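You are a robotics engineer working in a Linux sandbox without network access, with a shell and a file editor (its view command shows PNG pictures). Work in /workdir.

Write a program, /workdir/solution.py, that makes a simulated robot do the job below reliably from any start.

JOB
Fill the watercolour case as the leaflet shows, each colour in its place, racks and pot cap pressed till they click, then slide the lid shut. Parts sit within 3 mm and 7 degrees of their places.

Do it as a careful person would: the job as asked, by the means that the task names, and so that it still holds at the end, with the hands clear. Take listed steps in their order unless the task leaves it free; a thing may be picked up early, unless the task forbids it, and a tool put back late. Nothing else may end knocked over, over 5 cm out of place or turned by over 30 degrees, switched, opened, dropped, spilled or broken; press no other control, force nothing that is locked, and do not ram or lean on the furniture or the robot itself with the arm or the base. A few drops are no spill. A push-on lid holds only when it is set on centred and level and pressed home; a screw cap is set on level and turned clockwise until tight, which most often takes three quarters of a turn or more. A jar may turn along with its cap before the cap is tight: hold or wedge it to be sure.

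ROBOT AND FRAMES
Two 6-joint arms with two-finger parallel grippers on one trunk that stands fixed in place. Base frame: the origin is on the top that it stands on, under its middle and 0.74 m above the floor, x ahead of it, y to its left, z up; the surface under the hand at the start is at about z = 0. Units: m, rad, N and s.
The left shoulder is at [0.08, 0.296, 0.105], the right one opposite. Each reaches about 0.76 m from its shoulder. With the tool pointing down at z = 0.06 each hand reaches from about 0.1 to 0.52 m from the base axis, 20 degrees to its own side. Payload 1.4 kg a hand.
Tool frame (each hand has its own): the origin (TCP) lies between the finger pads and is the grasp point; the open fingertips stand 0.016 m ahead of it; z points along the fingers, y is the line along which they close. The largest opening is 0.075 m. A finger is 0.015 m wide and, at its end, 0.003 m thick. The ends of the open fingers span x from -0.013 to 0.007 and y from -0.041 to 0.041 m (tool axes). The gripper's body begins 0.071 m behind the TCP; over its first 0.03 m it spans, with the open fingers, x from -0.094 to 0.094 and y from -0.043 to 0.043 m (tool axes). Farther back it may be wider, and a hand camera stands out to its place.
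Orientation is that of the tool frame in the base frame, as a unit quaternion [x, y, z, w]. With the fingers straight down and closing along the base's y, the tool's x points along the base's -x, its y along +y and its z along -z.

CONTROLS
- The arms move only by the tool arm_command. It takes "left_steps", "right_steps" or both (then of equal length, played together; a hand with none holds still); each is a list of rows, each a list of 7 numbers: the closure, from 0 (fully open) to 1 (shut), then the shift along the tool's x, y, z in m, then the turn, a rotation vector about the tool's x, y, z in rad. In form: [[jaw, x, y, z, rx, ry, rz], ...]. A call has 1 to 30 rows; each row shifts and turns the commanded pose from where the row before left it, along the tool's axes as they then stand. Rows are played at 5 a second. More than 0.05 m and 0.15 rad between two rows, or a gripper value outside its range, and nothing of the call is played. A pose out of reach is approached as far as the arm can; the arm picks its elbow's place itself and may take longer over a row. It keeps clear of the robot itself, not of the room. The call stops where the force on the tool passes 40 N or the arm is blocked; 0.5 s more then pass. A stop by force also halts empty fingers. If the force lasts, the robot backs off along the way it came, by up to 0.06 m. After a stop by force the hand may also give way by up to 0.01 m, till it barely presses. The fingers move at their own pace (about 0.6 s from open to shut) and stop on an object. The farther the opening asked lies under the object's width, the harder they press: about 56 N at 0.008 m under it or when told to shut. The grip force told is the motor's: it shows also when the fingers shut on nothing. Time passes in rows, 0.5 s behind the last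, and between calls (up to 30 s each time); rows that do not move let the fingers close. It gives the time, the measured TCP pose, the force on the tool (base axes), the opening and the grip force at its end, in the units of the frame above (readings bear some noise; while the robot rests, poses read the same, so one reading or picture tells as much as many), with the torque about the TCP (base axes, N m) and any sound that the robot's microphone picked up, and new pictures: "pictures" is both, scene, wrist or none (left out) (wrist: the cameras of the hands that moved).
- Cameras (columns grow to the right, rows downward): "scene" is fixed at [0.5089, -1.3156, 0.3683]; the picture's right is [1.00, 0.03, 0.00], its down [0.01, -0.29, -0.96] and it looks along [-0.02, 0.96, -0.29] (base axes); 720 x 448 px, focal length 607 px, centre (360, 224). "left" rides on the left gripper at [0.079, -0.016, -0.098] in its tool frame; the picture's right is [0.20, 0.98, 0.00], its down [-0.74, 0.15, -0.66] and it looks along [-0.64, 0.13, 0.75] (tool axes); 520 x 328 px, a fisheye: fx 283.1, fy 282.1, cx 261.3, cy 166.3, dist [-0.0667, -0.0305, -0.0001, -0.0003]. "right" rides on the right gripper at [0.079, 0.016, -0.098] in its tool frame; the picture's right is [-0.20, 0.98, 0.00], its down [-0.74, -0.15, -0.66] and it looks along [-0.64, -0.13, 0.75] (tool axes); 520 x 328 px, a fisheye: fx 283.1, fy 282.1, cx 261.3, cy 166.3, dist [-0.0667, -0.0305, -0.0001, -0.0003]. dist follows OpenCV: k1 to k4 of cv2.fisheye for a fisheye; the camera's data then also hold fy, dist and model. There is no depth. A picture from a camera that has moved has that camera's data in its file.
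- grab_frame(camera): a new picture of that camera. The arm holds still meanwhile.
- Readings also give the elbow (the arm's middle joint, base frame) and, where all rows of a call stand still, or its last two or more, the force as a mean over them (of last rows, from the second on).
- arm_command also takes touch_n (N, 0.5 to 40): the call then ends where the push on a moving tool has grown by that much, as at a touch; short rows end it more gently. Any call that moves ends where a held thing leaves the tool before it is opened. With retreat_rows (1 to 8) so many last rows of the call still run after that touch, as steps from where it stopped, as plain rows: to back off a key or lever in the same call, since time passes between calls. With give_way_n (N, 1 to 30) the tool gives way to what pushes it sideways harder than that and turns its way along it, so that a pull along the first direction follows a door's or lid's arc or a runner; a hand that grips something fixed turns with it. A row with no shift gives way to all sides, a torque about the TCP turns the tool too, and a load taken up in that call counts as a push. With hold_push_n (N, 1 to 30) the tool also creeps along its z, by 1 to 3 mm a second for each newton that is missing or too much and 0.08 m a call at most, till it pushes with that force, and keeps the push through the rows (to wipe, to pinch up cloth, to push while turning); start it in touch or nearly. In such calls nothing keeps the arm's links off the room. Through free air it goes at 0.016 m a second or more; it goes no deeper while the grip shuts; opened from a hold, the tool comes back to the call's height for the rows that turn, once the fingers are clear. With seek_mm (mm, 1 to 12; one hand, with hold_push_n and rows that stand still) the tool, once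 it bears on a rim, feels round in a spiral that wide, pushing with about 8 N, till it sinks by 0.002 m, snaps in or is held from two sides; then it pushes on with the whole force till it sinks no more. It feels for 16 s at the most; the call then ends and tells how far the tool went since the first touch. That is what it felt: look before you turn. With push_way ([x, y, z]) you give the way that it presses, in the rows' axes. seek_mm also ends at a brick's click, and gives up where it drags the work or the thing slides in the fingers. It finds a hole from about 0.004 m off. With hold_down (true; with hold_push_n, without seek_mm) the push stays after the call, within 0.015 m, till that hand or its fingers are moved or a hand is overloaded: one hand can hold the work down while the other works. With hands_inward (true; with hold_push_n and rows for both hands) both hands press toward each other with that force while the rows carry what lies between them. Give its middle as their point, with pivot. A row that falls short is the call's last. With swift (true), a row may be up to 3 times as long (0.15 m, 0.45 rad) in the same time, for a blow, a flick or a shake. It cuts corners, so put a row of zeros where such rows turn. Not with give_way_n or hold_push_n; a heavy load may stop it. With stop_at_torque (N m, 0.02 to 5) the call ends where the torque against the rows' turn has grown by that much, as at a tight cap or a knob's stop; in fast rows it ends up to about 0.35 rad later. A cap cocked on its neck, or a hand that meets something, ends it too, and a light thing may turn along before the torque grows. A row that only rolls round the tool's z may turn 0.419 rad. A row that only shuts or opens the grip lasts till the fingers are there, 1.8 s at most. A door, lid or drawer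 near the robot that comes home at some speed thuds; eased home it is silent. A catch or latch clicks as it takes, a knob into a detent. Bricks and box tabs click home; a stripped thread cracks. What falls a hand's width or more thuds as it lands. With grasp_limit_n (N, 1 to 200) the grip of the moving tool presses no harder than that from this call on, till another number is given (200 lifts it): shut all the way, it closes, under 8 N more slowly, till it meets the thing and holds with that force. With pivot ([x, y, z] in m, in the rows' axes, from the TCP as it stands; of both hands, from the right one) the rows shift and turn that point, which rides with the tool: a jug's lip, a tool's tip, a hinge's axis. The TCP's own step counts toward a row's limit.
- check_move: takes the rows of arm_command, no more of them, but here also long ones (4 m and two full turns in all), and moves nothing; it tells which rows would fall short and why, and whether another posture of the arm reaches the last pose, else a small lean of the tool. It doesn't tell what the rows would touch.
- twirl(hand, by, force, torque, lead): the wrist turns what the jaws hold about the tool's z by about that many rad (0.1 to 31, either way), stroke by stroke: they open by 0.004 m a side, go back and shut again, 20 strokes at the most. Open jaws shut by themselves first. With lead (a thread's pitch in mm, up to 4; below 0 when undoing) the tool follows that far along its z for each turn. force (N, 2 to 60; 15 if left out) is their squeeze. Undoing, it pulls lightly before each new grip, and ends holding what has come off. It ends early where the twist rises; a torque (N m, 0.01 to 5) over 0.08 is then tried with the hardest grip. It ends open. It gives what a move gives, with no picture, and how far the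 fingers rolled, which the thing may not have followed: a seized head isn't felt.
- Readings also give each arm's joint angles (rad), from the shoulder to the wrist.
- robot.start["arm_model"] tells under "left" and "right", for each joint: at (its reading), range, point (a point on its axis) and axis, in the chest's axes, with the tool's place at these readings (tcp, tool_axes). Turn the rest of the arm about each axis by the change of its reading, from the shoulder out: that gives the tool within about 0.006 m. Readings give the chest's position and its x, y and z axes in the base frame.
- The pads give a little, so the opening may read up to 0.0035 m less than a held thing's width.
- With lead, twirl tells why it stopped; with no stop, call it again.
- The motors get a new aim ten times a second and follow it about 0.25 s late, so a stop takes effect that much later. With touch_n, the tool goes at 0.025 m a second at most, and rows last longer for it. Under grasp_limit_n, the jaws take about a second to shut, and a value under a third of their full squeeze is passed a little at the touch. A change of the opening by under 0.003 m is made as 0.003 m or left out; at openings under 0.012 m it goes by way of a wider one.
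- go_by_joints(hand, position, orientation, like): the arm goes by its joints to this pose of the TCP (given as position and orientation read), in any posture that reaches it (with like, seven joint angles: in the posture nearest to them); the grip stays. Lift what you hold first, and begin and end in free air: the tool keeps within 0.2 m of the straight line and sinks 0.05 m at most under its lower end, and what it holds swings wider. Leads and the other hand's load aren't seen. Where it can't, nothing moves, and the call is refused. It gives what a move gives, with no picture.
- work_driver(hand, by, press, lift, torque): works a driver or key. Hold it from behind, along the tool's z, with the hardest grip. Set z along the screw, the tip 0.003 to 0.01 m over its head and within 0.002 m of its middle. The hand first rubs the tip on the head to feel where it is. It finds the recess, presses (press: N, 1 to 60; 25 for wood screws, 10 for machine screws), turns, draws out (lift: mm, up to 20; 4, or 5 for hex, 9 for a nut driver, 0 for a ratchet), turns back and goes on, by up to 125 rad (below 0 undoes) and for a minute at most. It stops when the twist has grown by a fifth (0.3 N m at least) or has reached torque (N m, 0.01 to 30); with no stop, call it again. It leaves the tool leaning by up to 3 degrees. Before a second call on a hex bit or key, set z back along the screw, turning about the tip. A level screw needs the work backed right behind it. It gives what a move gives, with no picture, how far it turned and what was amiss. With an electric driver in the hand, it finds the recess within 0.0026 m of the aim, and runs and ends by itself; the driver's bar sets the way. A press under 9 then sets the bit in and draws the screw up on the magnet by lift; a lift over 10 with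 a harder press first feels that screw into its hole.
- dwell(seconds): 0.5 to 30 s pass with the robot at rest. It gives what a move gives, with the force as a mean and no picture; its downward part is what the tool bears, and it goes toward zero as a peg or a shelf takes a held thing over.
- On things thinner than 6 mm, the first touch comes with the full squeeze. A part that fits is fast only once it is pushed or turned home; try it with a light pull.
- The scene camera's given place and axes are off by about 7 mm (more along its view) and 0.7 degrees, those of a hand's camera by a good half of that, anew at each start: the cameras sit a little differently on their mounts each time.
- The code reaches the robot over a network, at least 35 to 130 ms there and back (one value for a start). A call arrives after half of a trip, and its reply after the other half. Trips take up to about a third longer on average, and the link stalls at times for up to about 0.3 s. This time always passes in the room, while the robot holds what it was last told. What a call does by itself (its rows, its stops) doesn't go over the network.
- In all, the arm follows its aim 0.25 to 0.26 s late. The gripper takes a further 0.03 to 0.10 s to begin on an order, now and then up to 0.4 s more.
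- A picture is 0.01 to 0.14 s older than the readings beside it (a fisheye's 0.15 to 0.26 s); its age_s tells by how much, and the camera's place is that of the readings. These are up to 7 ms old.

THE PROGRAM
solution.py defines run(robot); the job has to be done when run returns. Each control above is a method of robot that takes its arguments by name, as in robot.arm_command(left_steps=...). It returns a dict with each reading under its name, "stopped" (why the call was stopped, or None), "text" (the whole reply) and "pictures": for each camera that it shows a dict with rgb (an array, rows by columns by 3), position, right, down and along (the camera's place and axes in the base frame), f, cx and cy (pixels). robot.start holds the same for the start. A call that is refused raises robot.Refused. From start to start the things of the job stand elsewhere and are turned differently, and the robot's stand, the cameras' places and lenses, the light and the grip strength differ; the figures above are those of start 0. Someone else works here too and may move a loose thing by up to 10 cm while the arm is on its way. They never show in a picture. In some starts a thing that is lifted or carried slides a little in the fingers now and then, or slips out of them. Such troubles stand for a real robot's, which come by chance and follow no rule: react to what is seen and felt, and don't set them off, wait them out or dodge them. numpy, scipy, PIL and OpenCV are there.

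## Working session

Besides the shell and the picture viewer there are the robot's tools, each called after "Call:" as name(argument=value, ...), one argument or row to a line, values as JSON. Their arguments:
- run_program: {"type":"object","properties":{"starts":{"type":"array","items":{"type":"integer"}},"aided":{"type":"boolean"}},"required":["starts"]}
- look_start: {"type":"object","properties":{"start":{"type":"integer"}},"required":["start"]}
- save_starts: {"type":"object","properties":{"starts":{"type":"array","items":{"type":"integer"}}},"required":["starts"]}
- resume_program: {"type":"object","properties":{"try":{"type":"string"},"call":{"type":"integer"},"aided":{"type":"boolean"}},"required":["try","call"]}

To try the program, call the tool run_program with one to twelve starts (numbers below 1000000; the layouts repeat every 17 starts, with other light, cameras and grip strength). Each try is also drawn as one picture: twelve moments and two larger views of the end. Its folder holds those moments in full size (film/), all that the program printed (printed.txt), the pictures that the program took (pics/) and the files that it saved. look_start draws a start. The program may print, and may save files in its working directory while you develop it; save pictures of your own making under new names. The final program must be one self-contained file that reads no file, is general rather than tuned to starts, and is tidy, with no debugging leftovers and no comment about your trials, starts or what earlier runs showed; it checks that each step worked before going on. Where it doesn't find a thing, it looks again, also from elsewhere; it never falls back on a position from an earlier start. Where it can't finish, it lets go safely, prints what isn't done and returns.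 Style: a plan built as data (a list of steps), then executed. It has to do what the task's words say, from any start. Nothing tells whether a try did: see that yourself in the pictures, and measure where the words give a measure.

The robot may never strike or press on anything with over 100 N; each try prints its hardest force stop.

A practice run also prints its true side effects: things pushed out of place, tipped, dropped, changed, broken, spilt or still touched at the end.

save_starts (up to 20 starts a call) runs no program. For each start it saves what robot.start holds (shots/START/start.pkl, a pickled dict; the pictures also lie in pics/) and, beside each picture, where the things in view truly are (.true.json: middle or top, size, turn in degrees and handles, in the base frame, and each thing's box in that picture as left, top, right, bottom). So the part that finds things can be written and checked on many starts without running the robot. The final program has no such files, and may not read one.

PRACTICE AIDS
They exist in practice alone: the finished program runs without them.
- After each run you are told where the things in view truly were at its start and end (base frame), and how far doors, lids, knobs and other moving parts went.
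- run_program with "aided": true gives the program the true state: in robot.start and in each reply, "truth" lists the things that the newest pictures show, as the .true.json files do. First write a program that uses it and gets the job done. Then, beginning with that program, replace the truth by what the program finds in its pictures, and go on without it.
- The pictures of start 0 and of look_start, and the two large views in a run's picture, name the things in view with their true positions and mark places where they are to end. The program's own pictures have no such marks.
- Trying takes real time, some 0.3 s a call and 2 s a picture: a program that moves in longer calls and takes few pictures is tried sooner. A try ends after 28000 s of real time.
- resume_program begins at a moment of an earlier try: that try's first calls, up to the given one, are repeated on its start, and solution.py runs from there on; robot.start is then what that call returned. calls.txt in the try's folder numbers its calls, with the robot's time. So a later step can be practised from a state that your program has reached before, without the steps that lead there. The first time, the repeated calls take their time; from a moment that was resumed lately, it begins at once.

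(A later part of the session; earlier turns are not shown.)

```bash
cd /workdir && grep -v "relocate\|find_box\| case 0\|miss\|settle" runs/068_start78/notes.txt | sed 's/np.float64//g' | cut -c1-130 | sed -n 4,50p
```

```text
505 == pot cap right True cost 0.0 r 0.34 tilt 2>0 w 43 c 0.0
508 spot cap None ['0.72'] [-3.3 1.0 -0.7 | -0.0 -0.2 0.0] tilt 2
508   mouth 0.78 32 False
508 replan gap -981.7 [-3.7 1.1 10.0 | 64.6 167.8 1.8]
508 == pot cap right False cost 1.5 r 0.33 tilt 53>40 w 43 c 0.0
511 spot cap None ['0.59'] [9.0 5.9 0.4 | -0.2 0.4 10.7] tilt 178
513 spot cap None ['0.28'] [-1.1 5.3 -0.1 | 0.0 -0.3 3.8] tilt 178
514 gap 42.2 17.5 [ 0.8  0.8 -0.3]
519 held ['0.07', '0.20', '0.30'] 59 [1.5 3.3 13.2 | -0.3 38.0 -1.1] gap 42.2
521 put [-2.0 0.2 -3.6 | 0.0 0.3 -0.1]
527 spot cap None ['0.12'] [10.2 -2.1 -0.9 | -0.0 -0.0 -0.0] tilt 0
527 EXC 
527 TROUBLE pot cap the cap is not where it was t0 81s
546 search 6 views; found [('cap', (0.68))] 18
546 STEP pot cap None
546 == pot cap right True cost 0.6 r 0.37 tilt 0>0 w 43 c 0.0
549 spot cap None ['0.73'] [-1.5 2.5 5.3 | -0.2 0.0 -0.0] tilt 0
549   mouth 0.87 32 False
549 replan gap -1113.6 [-1.5 2.6 10.0 | 155.6 90.1 -0.4]
549 == pot cap right False cost 1.5 r 0.36 tilt 45>45 w 43 c 0.0
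552 spot cap None ['0.76'] [4.2 -7.9 -3.3 | 0.4 0.2 -3.8] tilt 180
554 feel: seen -3.4 felt [0.8 0.8] [-6.2  8.7 17.1] step 14 depth 8
555 spot cap None ['0.76'] [2.9 -2.5 -1.9 | 0.5 1.0 3.9] tilt 179
559 gap 42.2 19.1 [-2.1 -1.3 -0.6]
564 held ['0.80', '0.81', '0.82'] 48 [-2.0 -0.1 0.5 | 0.0 -0.2 -0.0] gap 42.2
566 put [-0.8 2.1 2.6 | 0.5 0.0 -0.2]
572 spot cap None ['0.85'] [0.9 1.1 3.6 | -0.0 0.0 0.0] tilt 0
572   mouth 0.00 32 False
572 == pot cap right True cost 0.0 r 0.29 tilt 0>0 w 43 c 0.0
575 spot cap None ['0.75'] [-2.6 1.7 0.6 | -0.1 -0.0 0.0] tilt 0
575   mouth 0.00 32 False
577 feel: seen 4.1 felt [4. 4.] [ 1.8 -0.8  8.9] step 14 depth 8
578 spot cap None ['0.51'] [0.7 0.3 -0.1 | 0.1 0.1 -0.0] tilt 0
580 gap 42.6 18.9 [ 0.  -0.2 -0.6]
584 held ['0.50', '0.51', '0.45'] 46 [-0.4 0.0 0.2 | -0.4 -0.6 -0.0] gap 42.6
584 sweeps [-2.1  3.4]
585 down [-1.3 -0.2 0.8 | -0.1 0.3 -0.1] None
587 open None
593 SITS cap [0.49, 0.67] [-0.3 -0.4 -0.3] None
593 STEP click the pot cap s19 151s
598 press 6 [-2.3 1.1 0.6 | 0.2 0.4 0.1] [ 1.7 -0.7  8.8] None
599   >> heard: snap
599 press 12 [-2.5 0.9 -1.0 | 0.1 0.4 0.1] [ 1.1  0.3 15.3] snap
601 PRESSED None
```

```bash
cd /workdir && cp -r src bak/13_src && ./build.sh dev.py x20.py && python -c "import solution"
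```

```text
(no output)
```

Call:
run_program(
  starts=[200,201,202,203,204,205,206,207,208,209,210,211],
  aided=false,
)

```text
start 200: the program ran to its end; ended at 1587 s after 790 calls; force stops 0; side effects: none; picture: runs/069_start200/film.png
truly, at the start (base frame, m): watercolour case middle [0.206, 0.1, 0.026], turned -155.0 degrees; paint pan middle [0.243, 0.46, 0.013], turned 23.0 degrees; paint pan middle [0.385, 0.415, 0.013], turned -30.0 degrees; paint pan middle [0.125, 0.418, 0.007], turned 81.0 degrees; paint pan middle [0.214, 0.525, 0.013], turned 110.0 degrees; paint pan middle [0.48, 0.281, 0.01], turned -87.0 degrees; paint pan middle [0.29, 0.327, 0.013], turned -131.0 degrees; paint pan middle [0.409, 0.334, 0.013], turned 169.0 degrees; paint pan middle [0.264, 0.53, 0.013], turned 117.0 degrees; mixing well middle [0.099, -0.06, 0.009], turned 167.0 degrees; mixing well middle [0.207, -0.115, 0.015], turned -117.0 degrees; rinsing pot middle [0.284, -0.314, 0.015], turned 120.0 degrees; travel brush middle [0.307, -0.171, 0.018], turned -90.0 degrees; sliding lid middle [0.456, -0.224, 0.024], turned 93.0 degrees; pan rack middle [0.503, 0.42, 0.011], turned -119.0 degrees; pan rack middle [0.378, 0.537, 0.011], turned -92.0 degrees
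truly, at the end (base frame, m): watercolour case middle [0.368, 0.133, 0.026], turned -126.0 degrees; paint pan middle [0.442, 0.191, 0.021], turned 54.0 degrees; paint pan middle [0.428, 0.171, 0.021], turned 54.0 degrees; paint pan middle [0.414, 0.152, 0.021], turned 54.0 degrees; paint pan middle [0.399, 0.132, 0.021], turned 54.0 degrees; paint pan middle [0.385, 0.113, 0.021], turned 54.0 degrees; paint pan middle [0.4, 0.221, 0.021], turned 54.0 degrees; paint pan middle [0.385, 0.201, 0.021], turned -126.0 degrees; paint pan middle [0.371, 0.182, 0.021], turned -125.0 degrees; paint pan middle [0.357, 0.163, 0.021], turned 54.0 degrees; paint pan middle [0.343, 0.143, 0.021], turned 54.0 degrees; mixing well middle [0.306, 0.098, 0.021], turned -108.0 degrees; mixing well middle [0.284, 0.067, 0.021], turned -111.0 degrees; travel brush middle [0.392, 0.167, 0.031], turned -126.0 degrees; sliding lid middle [0.365, 0.13, 0.053], turned 54.0 degrees; pan rack middle [0.413, 0.152, 0.015], turned -126.0 degrees
green pan: the left arm was held up: stopped in row 7 (left hand): the held thing left the tool; the commanded pose is now the measured one
brush: the right arm was held up: stopped in row 7 (right hand): the held thing left the tool; the commanded pose is now the measured one
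LEFT [] calls 790 clock 1585.6 real 1816

start 201: the program ran to its end; ended at 1479 s after 788 calls; force stops 0; side effects: none; picture: runs/069_start201/film.png
truly, at the start (base frame, m): watercolour case middle [0.273, -0.245, 0.026], turned -16.0 degrees; paint pan middle [0.267, -0.037, 0.013], turned 38.0 degrees; paint pan middle [0.497, -0.071, 0.013], turned -32.0 degrees; paint pan middle [0.373, 0.124, 0.013], turned 2.0 degrees; paint pan middle [0.127, -0.01, 0.007], turned -64.0 degrees; paint pan middle [0.439, 0.17, 0.01], turned -91.0 degrees; paint pan middle [0.079, 0.079, 0.007], turned -9.0 degrees; paint pan middle [0.321, -0.087, 0.013], turned 30.0 degrees; paint pan middle [0.211, 0.142, 0.013], turned -151.0 degrees; paint pan middle [0.325, 0.169, 0.011], turned 11.0 degrees; mixing well middle [0.15, -0.616, 0.009], turned 53.0 degrees; mixing well middle [0.104, -0.534, 0.009], turned -87.0 degrees; rinsing pot middle [0.249, -0.533, 0.018], turned 110.0 degrees; travel brush middle [0.311, -0.583, 0.018], turned -90.0 degrees; sliding lid middle [0.49, -0.653, 0.023], turned 179.0 degrees; pan rack middle [0.49, 0.016, 0.011], turned 45.0 degrees
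truly, at the end (base frame, m): watercolour case middle [0.261, -0.255, 0.026], turned -95.0 degrees; paint pan middle [0.293, -0.192, 0.021], turned 84.0 degrees; paint pan middle [0.289, -0.24, 0.021], turned -96.0 degrees; paint pan middle [0.287, -0.263, 0.021], turned 84.0 degrees; paint pan middle [0.244, -0.163, 0.021], turned 85.0 degrees; paint pan middle [0.242, -0.187, 0.021], turned -95.0 degrees; paint pan middle [0.24, -0.211, 0.021], turned -95.0 degrees; paint pan middle [0.238, -0.235, 0.021], turned 85.0 degrees; paint pan middle [0.235, -0.258, 0.021], turned 85.0 degrees; mixing well middle [0.226, -0.316, 0.021], turned -96.0 degrees; travel brush middle [0.265, -0.214, 0.031], turned -96.0 degrees; sliding lid middle [0.26, -0.259, 0.053], turned 85.0 degrees; pan rack middle [0.239, -0.211, 0.015], turned -95.0 degrees; pan rack middle [0.291, -0.216, 0.015], turned 84.0 degrees; pot cap middle [0.282, -0.341, 0.035], turned -51.0 degrees; parts board middle [0.359, -0.582, 0.01], turned -90.0 degrees
blue pan: the pan is not where it was
LEFT [] calls 788 clock 1479.0 real 1386

start 202: the program ran to its end; ended at 7337 s after 3849 calls; force stops 0; side effects: none; picture: runs/069_start202/film.png
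truly, at the start (base frame, m): watercolour case middle [0.427, -0.301, 0.026], turned 67.0 degrees; paint pan middle [0.185, -0.189, 0.013], turned -172.0 degrees; paint pan middle [0.378, -0.092, 0.013], turned 148.0 degrees; paint pan middle [0.024, -0.084, 0.01], turned 15.0 degrees; paint pan middle [0.35, -0.137, 0.013], turned 18.0 degrees; paint pan middle [0.125, -0.253, 0.007], turned 76.0 degrees; paint pan middle [0.249, -0.068, 0.013], turned 154.0 degrees; paint pan middle [0.122, -0.181, 0.013], turned 162.0 degrees; paint pan middle [0.362, 0.018, 0.011], turned 142.0 degrees; paint pan middle [0.267, -0.2, 0.013], turned -28.0 degrees; paint pan middle [0.172, -0.066, 0.013], turned -3.0 degrees; mixing well middle [0.436, -0.719, 0.009], turned -132.0 degrees; mixing well middle [0.603, -0.687, 0.012], turned 79.0 degrees; rinsing pot middle [0.464, -0.63, 0.012], turned 143.0 degrees; travel brush middle [0.621, -0.54, 0.018], turned -45.0 degrees; sliding lid middle [0.793, -0.474, 0.024], turned 16.0 degrees
truly, at the end (base frame, m): watercolour case middle [0.424, -0.299, 0.026], turned 67.0 degrees; paint pan middle [0.365, -0.372, 0.021], turned -113.0 degrees; paint pan middle [0.375, -0.349, 0.021], turned -114.0 degrees; paint pan middle [0.393, -0.305, 0.021], turned 67.0 degrees; paint pan middle [0.412, -0.392, 0.021], turned -114.0 degrees; paint pan middle [0.431, -0.348, 0.021], turned 67.0 degrees; mixing well middle [0.491, -0.216, 0.021], turned -21.0 degrees; mixing well middle [0.476, -0.251, 0.021], turned -121.0 degrees; rinsing pot middle [0.431, -0.212, 0.024], turned 81.0 degrees; travel brush middle [0.612, -0.531, 0.018], turned -45.0 degrees; sliding lid middle [0.75, -0.507, 0.024], turned -19.0 degrees; pan rack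 middle [0.384, -0.327, 0.015], turned -113.0 degrees; pan rack middle [0.431, -0.347, 0.015], turned -113.0 degrees; pot cap middle [0.612, -0.602, 0.011], turned -102.0 degrees; parts board middle [0.654, -0.506, 0.01], turned -45.0 degrees
red pan: the pan is not where it was
red pan: the pan is not where it was
red pan: the pan was not gripped
red pan: the pan was not gripped
red pan: the red pan is out of reach
blue pan: the blue pan is out of reach
blue pan: the pan was not gripped
blue pan: the blue pan is out of reach
blue pan: the pan was not gripped
blue pan: the pan was not gripped
blue pan: the blue pan is out of reach
blue pan: the pan was not gripped
blue pan: the pan was not gripped
green pan: the green pan would not go in
green pan: the green pan is out of reach
green pan: the green pan is out of reach
green pan: the right arm has no free way
brown pan: the pan was not gripped
pot cap: the cap is not where it was
pot cap: the cap is not where it was
pot cap: the cap is not where it was
pot cap: the pot cap was not found
pot cap: the pot cap was not found
pot cap: the pot cap was not found
pot cap: the pot cap was not found
pot cap: the pot cap was not found
pot cap: the pot cap was not found
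pot cap: the pot cap was not found
pot cap: the cap is not where it was
pot cap: the cap is not where it was
LEFT ['pot cap', 'click the pot cap', 'brush'] calls 3849 clock 7336.6 real 5696

start 203: the program ran to its end; ended at 3926 s after 2444 calls; force stops 0; side effects: none; picture: runs/069_start203/film.png
truly, at the start (base frame, m): watercolour case middle [0.316, -0.392, 0.026], turned 50.0 degrees; paint pan middle [0.174, -0.298, 0.007], turned -163.0 degrees; paint pan middle [0.268, 0.035, 0.013], turned -88.0 degrees; paint pan middle [0.134, -0.03, 0.013], turned -45.0 degrees; paint pan middle [0.12, -0.11, 0.013], turned 121.0 degrees; paint pan middle [0.246, 0.137, 0.007], turned -131.0 degrees; paint pan middle [0.064, -0.153, 0.007], turned 44.0 degrees; paint pan middle [0.221, -0.116, 0.013], turned 57.0 degrees; paint pan middle [0.16, -0.197, 0.013], turned 66.0 degrees; paint pan middle [0.34, -0.163, 0.012], turned -176.0 degrees; mixing well middle [0.705, -0.644, 0.012], turned 60.0 degrees; mixing well middle [0.583, -0.551, 0.015], turned -174.0 degrees; rinsing pot middle [0.505, -0.584, 0.016], turned 42.0 degrees; travel brush middle [0.622, -0.533, 0.018], turned -46.0 degrees; sliding lid middle [0.7, -0.457, 0.025], turned -46.0 degrees; pan rack middle [0.363, -0.045, 0.011], turned 145.0 degrees
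truly, at the end (base frame, m): watercolour case middle [0.316, -0.392, 0.026], turned 50.0 degrees; paint pan middle [0.238, -0.444, 0.021], turned 49.0 degrees; paint pan middle [0.254, -0.427, 0.021], turned -130.0 degrees; paint pan middle [0.269, -0.408, 0.021], turned 50.0 degrees; paint pan middle [0.285, -0.389, 0.021], turned -130.0 degrees; paint pan middle [0.3, -0.371, 0.021], turned 50.0 degrees; paint pan middle [0.278, -0.478, 0.021], turned 50.0 degrees; paint pan middle [0.294, -0.46, 0.021], turned -130.0 degrees; paint pan middle [0.309, -0.441, 0.021], turned 50.0 degrees; paint pan middle [0.325, -0.423, 0.021], turned 50.0 degrees; paint pan middle [0.339, -0.405, 0.021], turned -130.0 degrees; mixing well middle [0.404, -0.334, 0.021], turned -118.0 degrees; mixing well middle [0.38, -0.362, 0.021], turned -88.0 degrees; rinsing pot middle [0.349, -0.312, 0.024], turned -144.0 degrees; travel brush middle [0.623, -0.534, 0.018], turned -46.0 degrees; sliding lid middle [0.701, -0.457, 0.025], turned -46.0 degrees
black pan: the pan is not where it was
pot cap: the cap is not where it was
pot cap: the cap was not gripped
pot cap: the pot cap is not to be seen in its seat
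pot cap: the pot cap was not found
pot cap: the pot cap was not found
pot cap: the right arm has no free way
pot cap: the pot cap was not found
pot cap: the cap is not where it was
pot cap: the pot cap was not found
pot cap: the pot cap is out of reach
pot cap: the pot cap was not found
pot cap: the pot cap was not found
LEFT ['pot cap', 'click the pot cap', 'brush'] calls 2444 clock 3925.3 real 3154

start 204: the program did not end by itself; ended at 1254 s after 699 calls; force stops 0; side effects: none; picture: runs/069_start204/film.png
truly, at the start (base frame, m): watercolour case middle [0.394, -0.317, 0.026], turned 71.0 degrees; paint pan middle [0.171, -0.229, 0.013], turned 55.0 degrees; paint pan middle [0.207, -0.104, 0.013], turned -45.0 degrees; paint pan middle [0.194, -0.061, 0.013], turned 137.0 degrees; paint pan middle [0.209, -0.199, 0.013], turned -113.0 degrees; paint pan middle [0.206, 0.014, 0.013], turned 133.0 degrees; paint pan middle [0.161, -0.294, 0.007], turned -25.0 degrees; paint pan middle [0.255, 0.076, 0.013], turned 75.0 degrees; paint pan middle [0.109, -0.178, 0.013], turned -159.0 degrees; paint pan middle [0.156, -0.003, 0.013], turned -171.0 degrees; mixing well middle [0.504, -0.503, 0.015], turned -45.0 degrees; mixing well middle [0.708, -0.622, 0.015], turned 32.0 degrees; rinsing pot middle [0.52, -0.76, 0.012], turned -139.0 degrees; travel brush middle [0.621, -0.54, 0.018], turned -45.0 degrees; sliding lid middle [0.698, -0.462, 0.025], turned -45.0 degrees; pan rack middle [0.308, -0.004, 0.011], turned -45.0 degrees
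truly, at the end (base frame, m): watercolour case middle [0.422, -0.696, 0.026], turned 129.0 degrees; paint pan middle [0.459, -0.782, 0.021], turned 130.0 degrees; paint pan middle [0.444, -0.764, 0.021], turned -50.0 degrees; paint pan middle [0.429, -0.745, 0.021], turned -50.0 degrees; paint pan middle [0.413, -0.727, 0.021], turned 130.0 degrees; paint pan middle [0.398, -0.708, 0.021], turned 130.0 degrees; paint pan middle [0.5, -0.749, 0.021], turned -51.0 degrees; paint pan middle [0.485, -0.731, 0.021], turned 129.0 degrees; paint pan middle [0.469, -0.712, 0.021], turned 129.0 degrees; paint pan middle [0.454, -0.694, 0.021], turned -51.0 degrees; paint pan middle [0.438, -0.675, 0.021], turned -51.0 degrees; mixing well middle [0.404, -0.628, 0.021], turned -5.0 degrees; mixing well middle [0.38, -0.598, 0.021], turned -92.0 degrees; rinsing pot middle [0.348, -0.65, 0.024], turned -42.0 degrees; travel brush middle [0.448, -0.728, 0.031], turned 129.0 degrees; sliding lid middle [0.268, -0.102, 0.017], turned 46.0 degrees
blue pan: the pan is not where it was

start 205: the program ran to its end; ended at 1780 s after 1000 calls; force stops 0; side effects: none; picture: runs/069_start205/film.png
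truly, at the start (base frame, m): watercolour case middle [0.386, -0.365, 0.026], turned 29.0 degrees; paint pan middle [0.141, -0.054, 0.013], turned 134.0 degrees; paint pan middle [0.401, -0.018, 0.011], turned 112.0 degrees; paint pan middle [0.174, -0.086, 0.013], turned -141.0 degrees; paint pan middle [0.384, -0.127, 0.01], turned 61.0 degrees; paint pan middle [0.11, -0.178, 0.013], turned -142.0 degrees; paint pan middle [0.319, 0.061, 0.01], turned 45.0 degrees; paint pan middle [-0.053, -0.161, 0.007], turned -26.0 degrees; paint pan middle [0.245, 0.094, 0.013], turned -80.0 degrees; paint pan middle [0.116, -0.361, 0.007], turned -34.0 degrees; paint pan middle [0.338, -0.147, 0.013], turned -176.0 degrees; mixing well middle [0.441, -0.592, 0.009], turned -121.0 degrees; mixing well middle [0.703, -0.658, 0.012], turned 138.0 degrees; rinsing pot middle [0.454, -0.706, 0.012], turned 125.0 degrees; travel brush middle [0.621, -0.54, 0.018], turned -45.0 degrees; sliding lid middle [0.741, -0.525, 0.025], turned 136.0 degrees
truly, at the end (base frame, m): watercolour case middle [0.447, -0.7, 0.026], turned 132.0 degrees; paint pan middle [0.487, -0.785, 0.021], turned 132.0 degrees; paint pan middle [0.471, -0.767, 0.021], turned -48.0 degrees; paint pan middle [0.455, -0.749, 0.021], turned -48.0 degrees; paint pan middle [0.439, -0.731, 0.021], turned 132.0 degrees; paint pan middle [0.424, -0.713, 0.021], turned -48.0 degrees; paint pan middle [0.527, -0.75, 0.021], turned 132.0 degrees; paint pan middle [0.51, -0.732, 0.021], turned -47.0 degrees; paint pan middle [0.494, -0.714, 0.021], turned -48.0 degrees; paint pan middle [0.478, -0.696, 0.021], turned 133.0 degrees; paint pan middle [0.463, -0.678, 0.021], turned -48.0 degrees; mixing well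 middle [0.427, -0.632, 0.021], turned -37.0 degrees; mixing well middle [0.401, -0.603, 0.021], turned -126.0 degrees; rinsing pot middle [0.371, -0.656, 0.024], turned -154.0 degrees; travel brush middle [0.475, -0.73, 0.031], turned 132.0 degrees; sliding lid middle [0.444, -0.697, 0.053], turned 132.0 degrees
look over the bench: the left arm was held up: stopped in row 18 (left hand): the arm was blocked (forearm on something outside); the commanded pose is now the measured one
look over the bench: the left arm was held up: stopped in row 3 (left hand): the arm was blocked; the commanded pose is now the measured one
look over the bench: the left arm was held up: stopped in row 7 (left hand): the arm was blocked; the commanded pose is now the measured one
look over the bench: the left arm was held up: stopped in row 3 (left hand): the arm was blocked; the commanded pose is now the measured one
look over the bench: the left arm was held up: stopped in row 3 (left hand): the arm was blocked; the commanded pose is now the measured one
outer well: the well did not come along
outer well: the well did not come along
LEFT [] calls 1000 clock 1780.4 real 1661

start 206: the program ran to its end; ended at 2323 s after 1277 calls; force stops 0; side effects: none; picture: runs/069_start206/film.png
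truly, at the start (base frame, m): watercolour case middle [0.264, -0.086, 0.026], turned -180.0 degrees; paint pan middle [0.278, 0.137, 0.013], turned 71.0 degrees; paint pan middle [0.41, 0.34, 0.013], turned -19.0 degrees; paint pan middle [0.219, 0.355, 0.013], turned -133.0 degrees; paint pan middle [0.425, 0.141, 0.013], turned 63.0 degrees; paint pan middle [0.193, 0.261, 0.013], turned -104.0 degrees; paint pan middle [0.356, 0.354, 0.013], turned 121.0 degrees; paint pan middle [0.269, 0.277, 0.013], turned 174.0 degrees; paint pan middle [0.476, 0.14, 0.013], turned -114.0 degrees; paint pan middle [0.17, 0.177, 0.01], turned -173.0 degrees; paint pan middle [0.345, 0.133, 0.013], turned 158.0 degrees; mixing well middle [0.253, -0.366, 0.015], turned -131.0 degrees; rinsing pot middle [0.164, -0.354, 0.012], turned -179.0 degrees; travel brush middle [0.307, -0.371, 0.018], turned -90.0 degrees; sliding lid middle [0.417, -0.37, 0.025], turned -90.0 degrees; pan rack middle [0.498, 0.283, 0.011], turned -51.0 degrees
truly, at the end (base frame, m): watercolour case middle [0.382, -0.093, 0.026], turned 116.0 degrees; paint pan middle [0.398, -0.186, 0.021], turned -64.0 degrees; paint pan middle [0.387, -0.164, 0.021], turned -64.0 degrees; paint pan middle [0.377, -0.142, 0.021], turned -64.0 degrees; paint pan middle [0.367, -0.121, 0.021], turned 116.0 degrees; paint pan middle [0.356, -0.099, 0.021], turned 116.0 degrees; paint pan middle [0.445, -0.163, 0.021], turned 116.0 degrees; paint pan middle [0.434, -0.141, 0.021], turned 116.0 degrees; paint pan middle [0.424, -0.119, 0.021], turned 116.0 degrees; paint pan middle [0.413, -0.097, 0.021], turned -64.0 degrees; paint pan middle [0.403, -0.076, 0.021], turned 116.0 degrees; mixing well middle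 [0.38, -0.023, 0.021], turned 109.0 degrees; mixing well middle [0.363, 0.012, 0.021], turned 180.0 degrees; travel brush middle [0.401, -0.13, 0.031], turned 116.0 degrees; sliding lid middle [0.38, -0.09, 0.053], turned -64.0 degrees; pan rack middle [0.424, -0.119, 0.015], turned -64.0 degrees
brown pan: the pan is not where it was
brown pan: the pan was not gripped
brown pan: the pan was not gripped
brown pan: the pan was not gripped
black pan: the black pan would not go in
pot cap: the cap is not where it was
LEFT [] calls 1277 clock 2321.2 real 2123

start 207: the program ran to its end; ended at 2044 s after 1154 calls; force stops 0; side effects: none; picture: runs/069_start207/film.png
truly, at the start (base frame, m): watercolour case middle [0.377, -0.387, 0.026], turned 80.0 degrees; paint pan middle [0.122, -0.066, 0.013], turned -157.0 degrees; paint pan middle [0.231, 0.055, 0.013], turned 62.0 degrees; paint pan middle [0.156, -0.324, 0.007], turned -60.0 degrees; paint pan middle [0.357, 0.009, 0.011], turned 31.0 degrees; paint pan middle [0.023, -0.109, 0.011], turned -95.0 degrees; paint pan middle [0.34, -0.156, 0.013], turned 108.0 degrees; paint pan middle [0.156, -0.245, 0.012], turned 139.0 degrees; paint pan middle [0.111, -0.003, 0.007], turned -48.0 degrees; paint pan middle [0.192, -0.273, 0.013], turned 91.0 degrees; paint pan middle [0.385, -0.114, 0.013], turned -3.0 degrees; mixing well middle [0.575, -0.668, 0.009], turned -138.0 degrees; mixing well middle [0.558, -0.551, 0.015], turned -45.0 degrees; rinsing pot middle [0.466, -0.706, 0.012], turned 101.0 degrees; travel brush middle [0.629, -0.543, 0.018], turned -45.0 degrees; sliding lid middle [0.773, -0.526, 0.023], turned -52.0 degrees
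truly, at the end (base frame, m): watercolour case middle [0.494, -0.738, 0.026], turned 134.0 degrees; paint pan middle [0.539, -0.82, 0.021], turned -46.0 degrees; paint pan middle [0.522, -0.803, 0.021], turned -46.0 degrees; paint pan middle [0.505, -0.786, 0.021], turned -46.0 degrees; paint pan middle [0.488, -0.769, 0.021], turned -46.0 degrees; paint pan middle [0.471, -0.751, 0.021], turned 134.0 degrees; paint pan middle [0.576, -0.783, 0.021], turned 135.0 degrees; paint pan middle [0.559, -0.766, 0.021], turned 135.0 degrees; paint pan middle [0.542, -0.749, 0.021], turned -45.0 degrees; paint pan middle [0.525, -0.732, 0.021], turned 135.0 degrees; paint pan middle [0.508, -0.715, 0.021], turned -45.0 degrees; mixing well middle [0.471, -0.67, 0.021], turned -36.0 degrees; mixing well middle [0.444, -0.643, 0.021], turned -45.0 degrees; rinsing pot middle [0.416, -0.697, 0.024], turned -154.0 degrees; travel brush middle [0.523, -0.766, 0.031], turned 134.0 degrees; sliding lid middle [0.492, -0.735, 0.053], turned -46.0 degrees
warm rack: the rack is not where it was
teal pan: the pan is not where it was
teal pan: the pan is not where it was
pot: the pot is not to be seen in its seat
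LEFT [] calls 1154 clock 2044.4 real 1903

start 208: the program did not end by itself; ended at 1453 s after 829 calls; force stops 2, the hardest at 51 N; side effects: none; picture: runs/069_start208/film.png
truly, at the start (base frame, m): watercolour case middle [0.37, -0.366, 0.026], turned -62.0 degrees; paint pan middle [0.113, -0.042, 0.013], turned -13.0 degrees; paint pan middle [0.268, 0.104, 0.012], turned 152.0 degrees; paint pan middle [0.049, -0.103, 0.013], turned -104.0 degrees; paint pan middle [0.18, 0.004, 0.013], turned 41.0 degrees; paint pan middle [0.176, -0.262, 0.011], turned -175.0 degrees; paint pan middle [0.224, 0.066, 0.013], turned -121.0 degrees; paint pan middle [0.107, -0.115, 0.013], turned -57.0 degrees; paint pan middle [0.199, -0.103, 0.013], turned 35.0 degrees; paint pan middle [0.146, -0.071, 0.013], turned -72.0 degrees; paint pan middle [0.235, -0.134, 0.013], turned -174.0 degrees; mixing well middle [0.54, -0.551, 0.015], turned 135.0 degrees; mixing well middle [0.608, -0.612, 0.015], turned 54.0 degrees; rinsing pot middle [0.51, -0.763, 0.012], turned 55.0 degrees; travel brush middle [0.638, -0.549, 0.018], turned -44.0 degrees; sliding lid middle [0.715, -0.47, 0.025], turned -44.0 degrees
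truly, at the end (base frame, m): watercolour case middle [0.372, -0.367, 0.026], turned -62.0 degrees; paint pan middle [0.352, -0.276, 0.021], turned -61.0 degrees; paint pan middle [0.363, -0.297, 0.021], turned -61.0 degrees; paint pan middle [0.375, -0.318, 0.021], turned 118.0 degrees; paint pan middle [0.386, -0.338, 0.021], turned -62.0 degrees; paint pan middle [0.398, -0.36, 0.021], turned -62.0 degrees; paint pan middle [0.305, -0.3, 0.021], turned 119.0 degrees; paint pan middle [0.317, -0.321, 0.021], turned 119.0 degrees; paint pan middle [0.328, -0.343, 0.021], turned -61.0 degrees; paint pan middle [0.341, -0.363, 0.021], turned 119.0 degrees; paint pan middle [0.352, -0.385, 0.021], turned 120.0 degrees; mixing well middle [0.376, -0.437, 0.021], turned 149.0 degrees; mixing well middle [0.394, -0.471, 0.021], turned 22.0 degrees; rinsing pot middle [0.435, -0.427, 0.024], turned 117.0 degrees; travel brush middle [0.352, -0.33, 0.031], turned -61.0 degrees; sliding lid middle [0.715, -0.47, 0.025], turned -44.0 degrees
pink pan: the pan is not where it was
purple pan: the pan is not where it was
green pan: the right arm was held up: stopped in row 4 (right hand): the force on the tool passed its limit at 40 N (the readings are from after the stop); the commanded pose is now the measured one
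outer well: the right arm was held up: stopped in row 9 (right hand): the force on the tool passed its limit at 51 N (the readings are from after the stop); the commanded pose is now the measured one

start 209: the program ran to its end; ended at 4539 s after 2555 calls; force stops 0; side effects: none; picture: runs/069_start209/film.png
truly, at the start (base frame, m): watercolour case middle [0.364, -0.369, 0.026], turned 24.0 degrees; paint pan middle [0.146, -0.105, 0.013], turned 72.0 degrees; paint pan middle [0.327, -0.131, 0.013], turned -11.0 degrees; paint pan middle [0.204, -0.167, 0.013], turned -70.0 degrees; paint pan middle [0.134, -0.03, 0.013], turned -45.0 degrees; paint pan middle [0.148, -0.224, 0.012], turned 137.0 degrees; paint pan middle [0.284, -0.054, 0.013], turned 167.0 degrees; paint pan middle [0.1, -0.176, 0.012], turned 138.0 degrees; paint pan middle [0.17, -0.067, 0.013], turned -45.0 degrees; paint pan middle [0.147, -0.334, 0.007], turned 7.0 degrees; paint pan middle [0.398, -0.053, 0.013], turned -90.0 degrees; mixing well middle [0.504, -0.503, 0.015], turned -45.0 degrees; mixing well middle [0.66, -0.642, 0.015], turned 73.0 degrees; rinsing pot middle [0.538, -0.623, 0.016], turned 24.0 degrees; travel brush middle [0.621, -0.54, 0.018], turned -45.0 degrees; sliding lid middle [0.698, -0.462, 0.025], turned -45.0 degrees
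truly, at the end (base frame, m): watercolour case middle [0.443, -0.229, 0.026], turned -113.0 degrees; paint pan middle [0.493, -0.178, 0.021], turned -113.0 degrees; paint pan middle [0.484, -0.2, 0.021], turned 67.0 degrees; paint pan middle [0.474, -0.223, 0.021], turned -113.0 degrees; paint pan middle [0.465, -0.245, 0.021], turned -113.0 degrees; paint pan middle [0.455, -0.136, 0.021], turned 67.0 degrees; paint pan middle [0.445, -0.158, 0.021], turned -114.0 degrees; paint pan middle [0.417, -0.224, 0.021], turned -114.0 degrees; mixing well middle [0.39, -0.276, 0.021], turned -55.0 degrees; travel brush middle [0.458, -0.191, 0.031], turned -113.0 degrees; sliding lid middle [0.441, -0.232, 0.053], turned 67.0 degrees; pan rack middle [0.436, -0.18, 0.015], turned -113.0 degrees; pan rack middle [0.483, -0.201, 0.015], turned -113.0 degrees; pot cap middle [0.436, -0.316, 0.035], turned -21.0 degrees
purple pan: the pan is not where it was
purple pan: the pan is not where it was
purple pan: the pan is not where it was
blue pan: the blue pan would not go in
teal pan: the pan is not where it was
teal pan: the pan is not where it was
teal pan: the pan was not gripped
teal pan: the pan is not where it was
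teal pan: the pan was not gripped
teal pan: the pan was not gripped
teal pan: the hand did not get to the pan
teal pan: the pan was not gripped
teal pan: the teal pan is out of reach
green pan: the green pan would not go in
brown pan: the pan is not where it was
brown pan: the pan is not where it was
brown pan: the pan is not where it was
brown pan: the pan is not where it was
brown pan: the pan is not where it was
LEFT [] calls 2555 clock 4538.6 real 3887

start 210: the program ran to its end; ended at 3885 s after 2422 calls; force stops 0; side effects: none; picture: runs/069_start210/film.png
truly, at the start (base frame, m): watercolour case middle [0.45, -0.28, 0.026], turned -175.0 degrees; paint pan middle [0.131, -0.342, 0.007], turned -170.0 degrees; paint pan middle [0.197, 0.037, 0.013], turned -148.0 degrees; paint pan middle [0.269, -0.216, 0.013], turned -97.0 degrees; paint pan middle [0.124, -0.006, 0.013], turned -175.0 degrees; paint pan middle [0.028, -0.093, 0.012], turned -78.0 degrees; paint pan middle [0.414, -0.049, 0.013], turned -2.0 degrees; paint pan middle [0.187, -0.115, 0.013], turned -118.0 degrees; paint pan middle [0.374, 0.011, 0.007], turned -142.0 degrees; paint pan middle [0.121, -0.135, 0.013], turned 62.0 degrees; paint pan middle [0.302, -0.144, 0.013], turned 115.0 degrees; mixing well middle [0.408, -0.587, 0.009], turned 26.0 degrees; mixing well middle [0.591, -0.576, 0.015], turned -85.0 degrees; rinsing pot middle [0.523, -0.612, 0.016], turned 175.0 degrees; travel brush middle [0.621, -0.54, 0.018], turned -45.0 degrees; sliding lid middle [0.698, -0.462, 0.025], turned -45.0 degrees
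truly, at the end (base frame, m): watercolour case middle [0.45, -0.28, 0.026], turned -175.0 degrees; paint pan middle [0.543, -0.298, 0.021], turned 6.0 degrees; paint pan middle [0.518, -0.3, 0.021], turned -175.0 degrees; paint pan middle [0.495, -0.303, 0.021], turned -175.0 degrees; paint pan middle [0.47, -0.304, 0.021], turned 5.0 degrees; paint pan middle [0.447, -0.307, 0.021], turned -175.0 degrees; paint pan middle [0.538, -0.246, 0.021], turned 5.0 degrees; paint pan middle [0.514, -0.249, 0.021], turned -175.0 degrees; paint pan middle [0.49, -0.251, 0.021], turned -176.0 degrees; paint pan middle [0.466, -0.253, 0.021], turned 5.0 degrees; paint pan middle [0.442, -0.255, 0.021], turned 5.0 degrees; mixing well middle [0.384, -0.255, 0.021], turned -146.0 degrees; rinsing pot middle [0.369, -0.315, 0.024], turned -10.0 degrees; travel brush middle [0.617, -0.532, 0.018], turned -47.0 degrees; sliding lid middle [0.696, -0.457, 0.025], turned -47.0 degrees; pan rack middle [0.49, -0.251, 0.015], turned -175.0 degrees
orange pan: the orange pan would not go in
orange pan: the orange pan would not go in
orange pan: the orange pan would not go in
pink pan: the pink pan would not go in
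purple pan: the pan is not where it was
purple pan: the pan is not where it was
purple pan: the right arm was held up: it leant on something
purple pan: the purple pan would not go in
pot cap: the cap is not where it was
pot cap: the cap is not where it was
pot cap: the cap is not where it was
pot cap: the cap is not where it was
pot cap: the cap is not where it was
pot cap: the cap is not where it was
pot cap: the pot cap was not found
pot cap: the cap is not where it was
pot cap: the cap is not where it was
pot cap: the cap is not where it was
pot cap: the cap is not where it was
pot cap: the pot cap was not found
LEFT ['pot cap', 'click the pot cap', 'brush'] calls 2422 clock 3885.1 real 3187

start 211: the program ran to its end; ended at 1972 s after 1041 calls; force stops 0; side effects: none; picture: runs/069_start211/film.png
truly, at the start (base frame, m): watercolour case middle [0.316, -0.227, 0.026], turned -113.0 degrees; paint pan middle [0.232, 0.203, 0.013], turned -27.0 degrees; paint pan middle [0.286, -0.01, 0.013], turned 93.0 degrees; paint pan middle [0.172, -0.015, 0.013], turned -32.0 degrees; paint pan middle [0.469, 0.126, 0.011], turned -54.0 degrees; paint pan middle [0.168, 0.176, 0.013], turned 179.0 degrees; paint pan middle [0.407, 0.177, 0.013], turned 117.0 degrees; paint pan middle [0.161, 0.135, 0.013], turned -96.0 degrees; paint pan middle [0.292, 0.145, 0.013], turned 29.0 degrees; paint pan middle [0.093, 0.0, 0.007], turned 17.0 degrees; paint pan middle [0.348, -0.036, 0.013], turned 176.0 degrees; mixing well middle [0.04, -0.422, 0.009], turned -58.0 degrees; mixing well middle [0.204, -0.523, 0.015], turned 150.0 degrees; rinsing pot middle [0.206, -0.592, 0.018], turned -12.0 degrees; travel brush middle [0.257, -0.521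, 0.018], turned -90.0 degrees; sliding lid middle [0.409, -0.597, 0.025], turned 114.0 degrees
truly, at the end (base frame, m): watercolour case middle [0.261, -0.218, 0.026], turned 110.0 degrees; paint pan middle [0.268, -0.312, 0.021], turned 111.0 degrees; paint pan middle [0.26, -0.289, 0.021], turned -69.0 degrees; paint pan middle [0.251, -0.267, 0.021], turned 111.0 degrees; paint pan middle [0.242, -0.244, 0.021], turned 111.0 degrees; paint pan middle [0.234, -0.222, 0.021], turned 110.0 degrees; paint pan middle [0.316, -0.294, 0.021], turned -70.0 degrees; paint pan middle [0.308, -0.271, 0.021], turned 110.0 degrees; paint pan middle [0.3, -0.248, 0.021], turned -70.0 degrees; paint pan middle [0.291, -0.226, 0.021], turned -70.0 degrees; paint pan middle [0.283, -0.203, 0.021], turned 110.0 degrees; mixing well middle [0.253, -0.112, 0.021], turned -71.0 degrees; mixing well middle [0.266, -0.148, 0.021], turned 79.0 degrees; rinsing pot middle [0.205, -0.15, 0.024], turned -55.0 degrees; travel brush middle [0.275, -0.257, 0.031], turned 111.0 degrees; sliding lid middle [0.259, -0.215, 0.053], turned -70.0 degrees
outer well: the right arm fell short
outer well: the right arm fell short
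outer well: the right arm was held up: stopped in row 8 (right hand): the held thing left the tool; the commanded pose is now the measured one
LEFT [] calls 1041 clock 1970.4 real 1845
```

```bash
cd /workdir; for s in 204 208; do tail -3 runs/069_start$s/printed.txt | cut -c1-300; tail -3 runs/069_start$s/calls.txt | cut -c1-200; tail -3 runs/069_start$s/notes.txt | cut -c1-200; ls -la --time-style=full-iso runs/069_start$s | awk '{print $7,$9}' | sort | sed -n '2,4p;$p'; done; free -g; nproc
```

```text
blue pan: the pan is not where it was
697 1251.6 s arm_command
698 1254.0 s arm_command
699 1254.0 s grab_frame
639 case 0.82 n 446 [-0.8 -0.5 -3.1 | -0.3 0.6 -0.0]
639 case 0.73 n 403 [0.9 -1.3 -0.7 | -0.2 0.2 0.2]
639 SITS brush [0.48, 0.64] [-1.4  0.4 -1.1] None
00:00:00.000000000 calls.txt
00:00:00.000000000 film.png
12:16:11.712568373 solution.py
12:36:12.440157993 .
purple pan: the pan is not where it was
green pan: the right arm was held up: stopped in row 4 (right hand): the force on the tool passed its limit at 40 N (the readings are from after the stop); the commanded pose is now the measured one
outer well: the right arm was held up: stopped in row 9 (right hand): the force on the tool passed its limit at 51 N (the readings are from after the stop); the commanded pose is now the measured one
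827 1450.4 s go_by_joints
828 1453.0 s arm_command
829 1453.1 s grab_frame
829 case 0.67 n 353 [-1.6 0.6 0.7 | -0.7 0.7 -0.3]
829 case 0.70 n 451 [-1.2 2.5 0.6 | 0.4 0.4 0.3]
829 SITS brush [0.66, 0.47] [-0.4  1.5 -1.7] None
00:00:00.000000000 calls.txt
00:00:00.000000000 film.png
12:16:09.486559080 solution.py
12:39:35.852166572 .
               total        used        free      shared  buff/cache   available
Mem:               3           0           2           0           0           3
Swap:              0           0           0
2
```

```bash
cd /workdir && (dmesg 2>/dev/null | tail -3; cat /sys/fs/cgroup/memory.events 2>/dev/null; cat /sys/fs/cgroup/memory.max 2>/dev/null) ; cat > t128.py <<'E'
from dl import *
import tracemalloc,resource
lib.note=lambda *a:None
def rss(): return resource.getrusage(resource.RUSAGE_SELF).ru_maxrss//1024
print('base',rss())
w=loadck('069_start208','s21');room=w.room
def stop(*a): raise Trouble('x')
w.slide=stop
def peak(name,f):
    tracemalloc.start();t=time.time()
    try: f()
    except Trouble: pass
    print(name,'%d MB %.0fs'%(tracemalloc.get_traced_memory()[1]/1e6,time.time()-t),rss());tracemalloc.stop()
lid=[p for p in room.parts if p.kind is LID_KIND][0]
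peak('make_room',lambda:w.make_room(True))
peak('first_move lid',lambda:first_move(room,w.hands,lid,room.case.T@PLAN[21].T,w.hands))
peak('drag lid',lambda:best_drag(room,w.hands,lid,lambda p:remoteness(room,w.hands,LID_KIND,p)))
peak('board',lambda:board_path(room,room.boards[1],lambda p:remoteness(room,w.hands,LID_KIND,p)))
for run,ck in (('069_start200','s5'),):
    w=loadck(run,ck);room=w.room
    for k in (5,15,17,18,20):
        part=w.part_for(PLAN[k]);peak(PLAN[k].name,lambda:first_move(room,w.hands,part,room.case.T@PLAN[k].T,w.hands))
    part=w.part_for(PLAN[15]);part.T=room.settled(part.kind,part.T@part.kind.rests[1]);peak('toppled well',lambda:first_move(room,w.hands,part,room.case.T@PLAN[15].T,w.hands))
v=list(views_of('069_start200')[0].values())[0];print({k:(x.nbytes//1000,str(x.dtype)) for k,x in vars(v).items() if isinstance(x,np.ndarray) and x.nbytes>1e4})
E
python t128.py
```

```text
base 101
make_room 453 MB 2s 548
first_move lid 13 MB 2s 548
drag lid 83 MB 1s 548
board 7 MB 0s 548
yellow pan 8 MB 0s 548
inner well 53 MB 1s 548
pot 53 MB 2s 548
pot cap 51 MB 0s 548
brush 104 MB 1s 548
toppled well 226 MB 8s 548
{'rgb': (511, 'uint8'), 'off_lens': (170, 'bool'), 'blocked': (170, 'bool')}
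```

```bash
cd /workdir && cat > e.py <<'E'
from ed import *
sub('a_geometry','def wrap(angle','''def in_batches(function, items, size):
    """A function of many items, worked out for a few at a time to spare memory."""
    return np.concatenate([function(items[first:first + size]) for first in range(0, len(items) or 1, size)])


def wrap(angle''')
sub('g_room','''            gaps[near] = np.minimum(gaps[near], gap(apply(inv(T) @ poses[near], outline)).min(-1))''',
'''            gaps[near] = np.minimum(gaps[near], in_batches(lambda some: gap(apply(inv(T) @ some, outline)).min(-1), poses[near], 1000))''')
sub('j_grasps','''        gaps = room.clearance(arm, q, opening, None, boxes, planning=True)
''','''        gaps = in_batches(lambda some: room.clearance(arm, some, opening, None, boxes, planning=True), q.swapaxes(0, 1), 100).T
''')
E
python e.py; ./build.sh; python t128.py | head -11; cat > ev.sh <<'E'
#!/bin/bash
# ev.sh RUN from to : the notes that matter
awk -v a=$2 -v b=$3 '$1>=a && $1<=b' /workdir/runs/$1/notes.txt | grep -v "relocate\|find_box\| case [01]\|miss\|settle\|EXC $\|  >>\| touch \| put \[\| feel:\|mouth\| ways \| sweeps\| open N\| down \[" | sed 's/np.float64//g; s/ None//g; s/\x27//g' | cut -c1-${W:-135}
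E
chmod +x ev.sh; for s in 202 203 210; do grep "STEP pot cap s18" runs/069_start$s/notes.txt; done
```

```text
base 101
make_room 84 MB 2s 177
first_move lid 13 MB 2s 177
drag lid 24 MB 1s 177
board 7 MB 0s 177
yellow pan 8 MB 0s 177
inner well 24 MB 2s 177
pot 24 MB 2s 177
pot cap 24 MB 1s 177
brush 25 MB 1s 177
toppled well 38 MB 9s 177
2269 STEP pot cap s18 3760s
743 STEP pot cap s18 1020s
1213 STEP pot cap s18 1937s
```

```bash
cd /workdir && ./ev.sh 069_start202 2269 2700 | head -40; echo; ./ev.sh 069_start203 743 1100 | head -44; echo; ./ev.sh 069_start210 1213 1500 | head -24
```

```text
2269 SITS pot [0.67, 0.57] [-0.3  0.3 -0. ]
2269 STEP pot cap s18 3760s
2269 == pot cap right False cost 1.3 r 0.63 tilt 45>45 w 43 c 0.0
2272 spot cap [0.29] [1.0 -0.5 -1.4 | 0.1 0.1 0.0] tilt 0
2272 TROUBLE pot cap the cap is not where it was t18 3765s
2300 search 9 views; found [(brush, (0.67)), (cap, (0.55))] 18
2306   again [(lid, (0.9)), (brush, (0.65)), (cap, (0.53))] 18
2306 STEP pot cap
2306 == pot cap right False cost 1.3 r 0.63 tilt 45>45 w 43 c 0.0
2309 spot cap [0.30] [1.8 1.8 -1.9 | 0.1 0.2 -0.0] tilt 0
2309 TROUBLE pot cap the cap is not where it was t19 3804s
2420 search 31 views; found [(lid, (0.86)), (brush, (0.7)), (cap, (0.47))] 18
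2426   again [(lid, (0.84)), (brush, (0.7)), (cap, (0.46))] 18
2426 STEP pot cap
2426 == pot cap right False cost 2.1 r 0.63 tilt 45>45 w 43 c 0.0
2429 spot cap [0.26] [-1.9 4.0 2.1 | 0.0 0.1 -0.0] tilt 0
2429 TROUBLE pot cap the cap is not where it was t20 3957s
2457 search 9 views; found [(brush, (0.72)), (cap, (0.46))] 18
2463   again [(lid, (0.84)), (brush, (0.72))] 17
2463 STEP pot cap
2583 search 35 views; found [(lid, (0.89)), (brush, (0.71)), (cap, (0.45))] 18
2589   again [(lid, (0.89)), (brush, (0.67))] 17
2589 TROUBLE pot cap the pot cap was not found t21 4133s
2617 search 9 views; found [(brush, (0.76)), (cap, (0.44))] 18
2623   again [(lid, (0.89)), (brush, (0.76))] 17
2623 STEP pot cap

743 SITS pot [0.79, 0.67] [ 0.3  0.2 -1.2]
743 STEP pot cap s18 1020s
743 == pot cap right False cost 1.4 r 0.66 tilt 47>30 w 43 c 0.0
746 spot cap [0.52, 0.46] [-1.8 5.0 -1.7 | -0.3 0.4 -0.2] tilt 19
749 spot cap [0.19] [3.6 -9.4 -0.5 | -6.1 2.9 -3.8] tilt 18
749 TROUBLE pot cap the cap is not where it was t1 1027s
774 search 8 views; found [(brush, (0.74)), (cap, (0.57))] 18
780   again [(lid, (0.92)), (brush, (0.73)), (cap, (0.62))] 18
780 STEP pot cap
780 == pot cap right False cost 1.9 r 0.66 tilt 46>38 w 43 c 0.0
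784 spot cap [0.42, 0.32, 0.32] [-0.6 7.4 -0.9 | -4.1 5.4 -2.1] tilt 15
787 spot cap [0.29] [2.4 -7.9 0.0 | 3.5 3.9 2.0] tilt 11
788 gap 0.0 43.2 [-3.6  3.2  5.2]
788 TROUBLE pot cap the cap was not gripped t2 1070s
901 search 33 views; found [(lid, (0.91)), (brush, (0.66)), (cap, (0.66))] 18
901 STEP pot cap
901 == drag cap gain 2.7 [ 0.  0. 10.] [-83.1  48.    0. ] tilt 40
904 spot cap [0.64, 0.67, 0.60] [2.5 -2.4 2.6 | 6.1 1.5 4.2] tilt 10
907 drawn [-84.8  51.2  -0. ] [-2.0 4.3 -5.7 | 0.7 0.9 0.3] [ 4.8 -2.   2.5]
910 spot cap [0.70] [13.5 -7.6 2.5 | -0.0 0.0 0.0] tilt 0
910 == pot cap right False cost 0.8 r 0.60 tilt 37>38 w 43 c 0.0
913 spot cap [0.59] [0.6 2.6 -0.9 | -0.1 0.4 -0.0] tilt 0
916 spot cap [0.51] [-3.3 1.0 -0.8 | -0.3 0.4 0.1] tilt 1
918 gap 42.5 16.5 [-3.  -2.4 -0.3]
922 held [0.42, 0.56, 0.56] 43 [-3.5 0.1 1.3 | -0.8 0.9 0.6] gap 42.5
928 spot cap [0.40] [-1.6 -2.5 1.7 | 0.4 -0.1 0.1] tilt 0
928 == pot cap right True cost 0.1 r 0.33 tilt 0>0 w 43 c 0.0
931 spot cap [0.64] [-0.7 -2.2 3.5 | 0.1 0.0 0.0] tilt 1
934 spot cap [0.60] [-0.1 -0.0 -0.1 | -0.2 0.1 0.1] tilt 0
936 gap 42.8 16.0 [-1.7 -0.3 -1.1]
940 held [0.56, 0.59, 0.49] 46 [-0.2 0.2 0.1 | -0.5 -0.9 -0.0] gap 42.8
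949 SITS cap [0.22, 0.1] [-0.9  0.9 -2.2]
952 SITS cap [0.21, 0.1, 0.16] [-1.   1.2 -3.5]
955 SITS cap [0.2, 0.11, 0.17, 0.22] [-1.2  1.6 -3.8]
955 TROUBLE pot cap the pot cap is not to be seen in its seat t3 1402s
992 search 8 views; found [] 17
992 STEP pot cap

1213 SITS pot [0.57, 0.72] [-0.6 -0.  -0.5]
1213 STEP pot cap s18 1937s
1213 == drag cap gain 2.4 [-5.7  0.  10. ] [-48.   83.1   0. ] tilt 50
1216 spot cap [0.65, 0.61] [-2.1 -0.8 2.8 | 0.0 -0.1 -0.1] tilt 0
1219 drawn [-53.3  83.9  -0. ] [-4.7 1.6 -10.5 | 0.8 1.3 -0.1] [ 4.8 -3.5  1.2]
1222 spot cap [0.12] [-20.7 -14.6 -0.6 | -0.0 0.0 0.0] tilt 0
1222 TROUBLE pot cap the cap is not where it was t8 1952s
1250 search 9 views; found [(brush, (0.77)), (cap, (0.68))] 18
1250 STEP pot cap
1250 == drag cap gain 2.3 [-0.  0. 10.] [-48.   83.1   0. ] tilt 50
1253 spot cap [0.65] [3.9 -0.7 2.7 | 0.2 0.1 -0.1] tilt 1
1256 drawn [-50.6  86.5  -0. ] [-5.6 1.3 -11.0 | 0.9 1.5 -0.2] [ 3.  -4.4  1.3]
1259 spot cap [0.11] [-13.9 -15.1 -1.8 | 0.0 -0.0 -0.0] tilt 0
1259 TROUBLE pot cap the cap is not where it was t9 1987s
1374 search 34 views; found [(lid, (0.91)), (brush, (0.7)), (cap, (0.67))] 18
1374 STEP pot cap
1374 == drag cap gain 2.3 [-0. -0. 10.] [-48.   83.1   0. ] tilt 53
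1378 spot cap [0.58] [-1.2 -1.7 2.0 | 0.0 -0.2 -0.1] tilt 0
1382 drawn [-47.6  84.7  -0. ] [-2.9 0.3 -2.4 | 0.2 0.3 -0.1] [ 3.8 -3.6  1.5]
1385 spot cap [0.55] [7.2 -4.8 0.0 | -0.1 0.3 0.0] tilt 0
1385 == pot cap right False cost 1.4 r 0.63 tilt 45>45 w 43 c 0.0
1388 spot cap [0.38] [-0.3 -1.5 0.9 | 0.1 0.2 -0.1] tilt 1
1388 TROUBLE pot cap the cap is not where it was t10 2111s
1416 search 9 views; found [(brush, (0.74)), (cap, (0.47))] 18
```

```bash
cd /workdir && python t123.py cap 069_start202:2272 069_start202:2309 069_start202:2429 069_start210:1388 069_start203:746 069_start203:749 069_start203:949 069_start203:955 069_start210:1216 069_start210:1222 069_start210:1259 069_start203:940; grep -n "^def likeness" -A8 src/b_vision.py; grep -n "def tone" -B2 -A14 src/b_vision.py
```

```text
91:def likeness(tone, colour):
92-    """From 0 to 1, how much pixels look like a colour, lit or in shadow."""
93-    ratio = 2 * np.log(tone / colour)
94-    light, vivid = ratio.mean(-1), np.std(2 * np.log(colour))
95-    return np.exp(-ratio.var(-1) / (2 * (0.12 + 0.35 * vivid) ** 2) - light ** 2 / (2 * (0.55 + 2.5 * vivid + 0.5 * (light < 0)) ** 2))
96-
97-
98-# ---------------------------------------------------------------- wire models
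99-# A wire is an array of rows (point, tangent, look). Seen from outside, the face that an edge
24-
25-    @property
26:    def tone(self):
27-        """The white-balanced picture on a square-root scale, on which grain is about even."""
28-        if self._tone is None:
29-            smooth = cv2.GaussianBlur(self.rgb.astype(np.float32), (0, 0), 0.6)
30-            self._tone = np.sqrt(smooth * self.gain + 4)
31-        return self._tone
32-
33-    def balance(self, gain):
34-        self.gain, self._tone = np.float32(gain), None
35-
36-    def project(self, points):
37-        local = (points - self.T[:3, 3]) @ self.T[:3, :3]
38-        if self.dist is None:
39-            return local[..., :2] / np.maximum(local[..., 2:], 1e-3) * self.focal + self.centre
40-        radius = np.hypot(local[..., 0], local[..., 1]) + 1e-12
```

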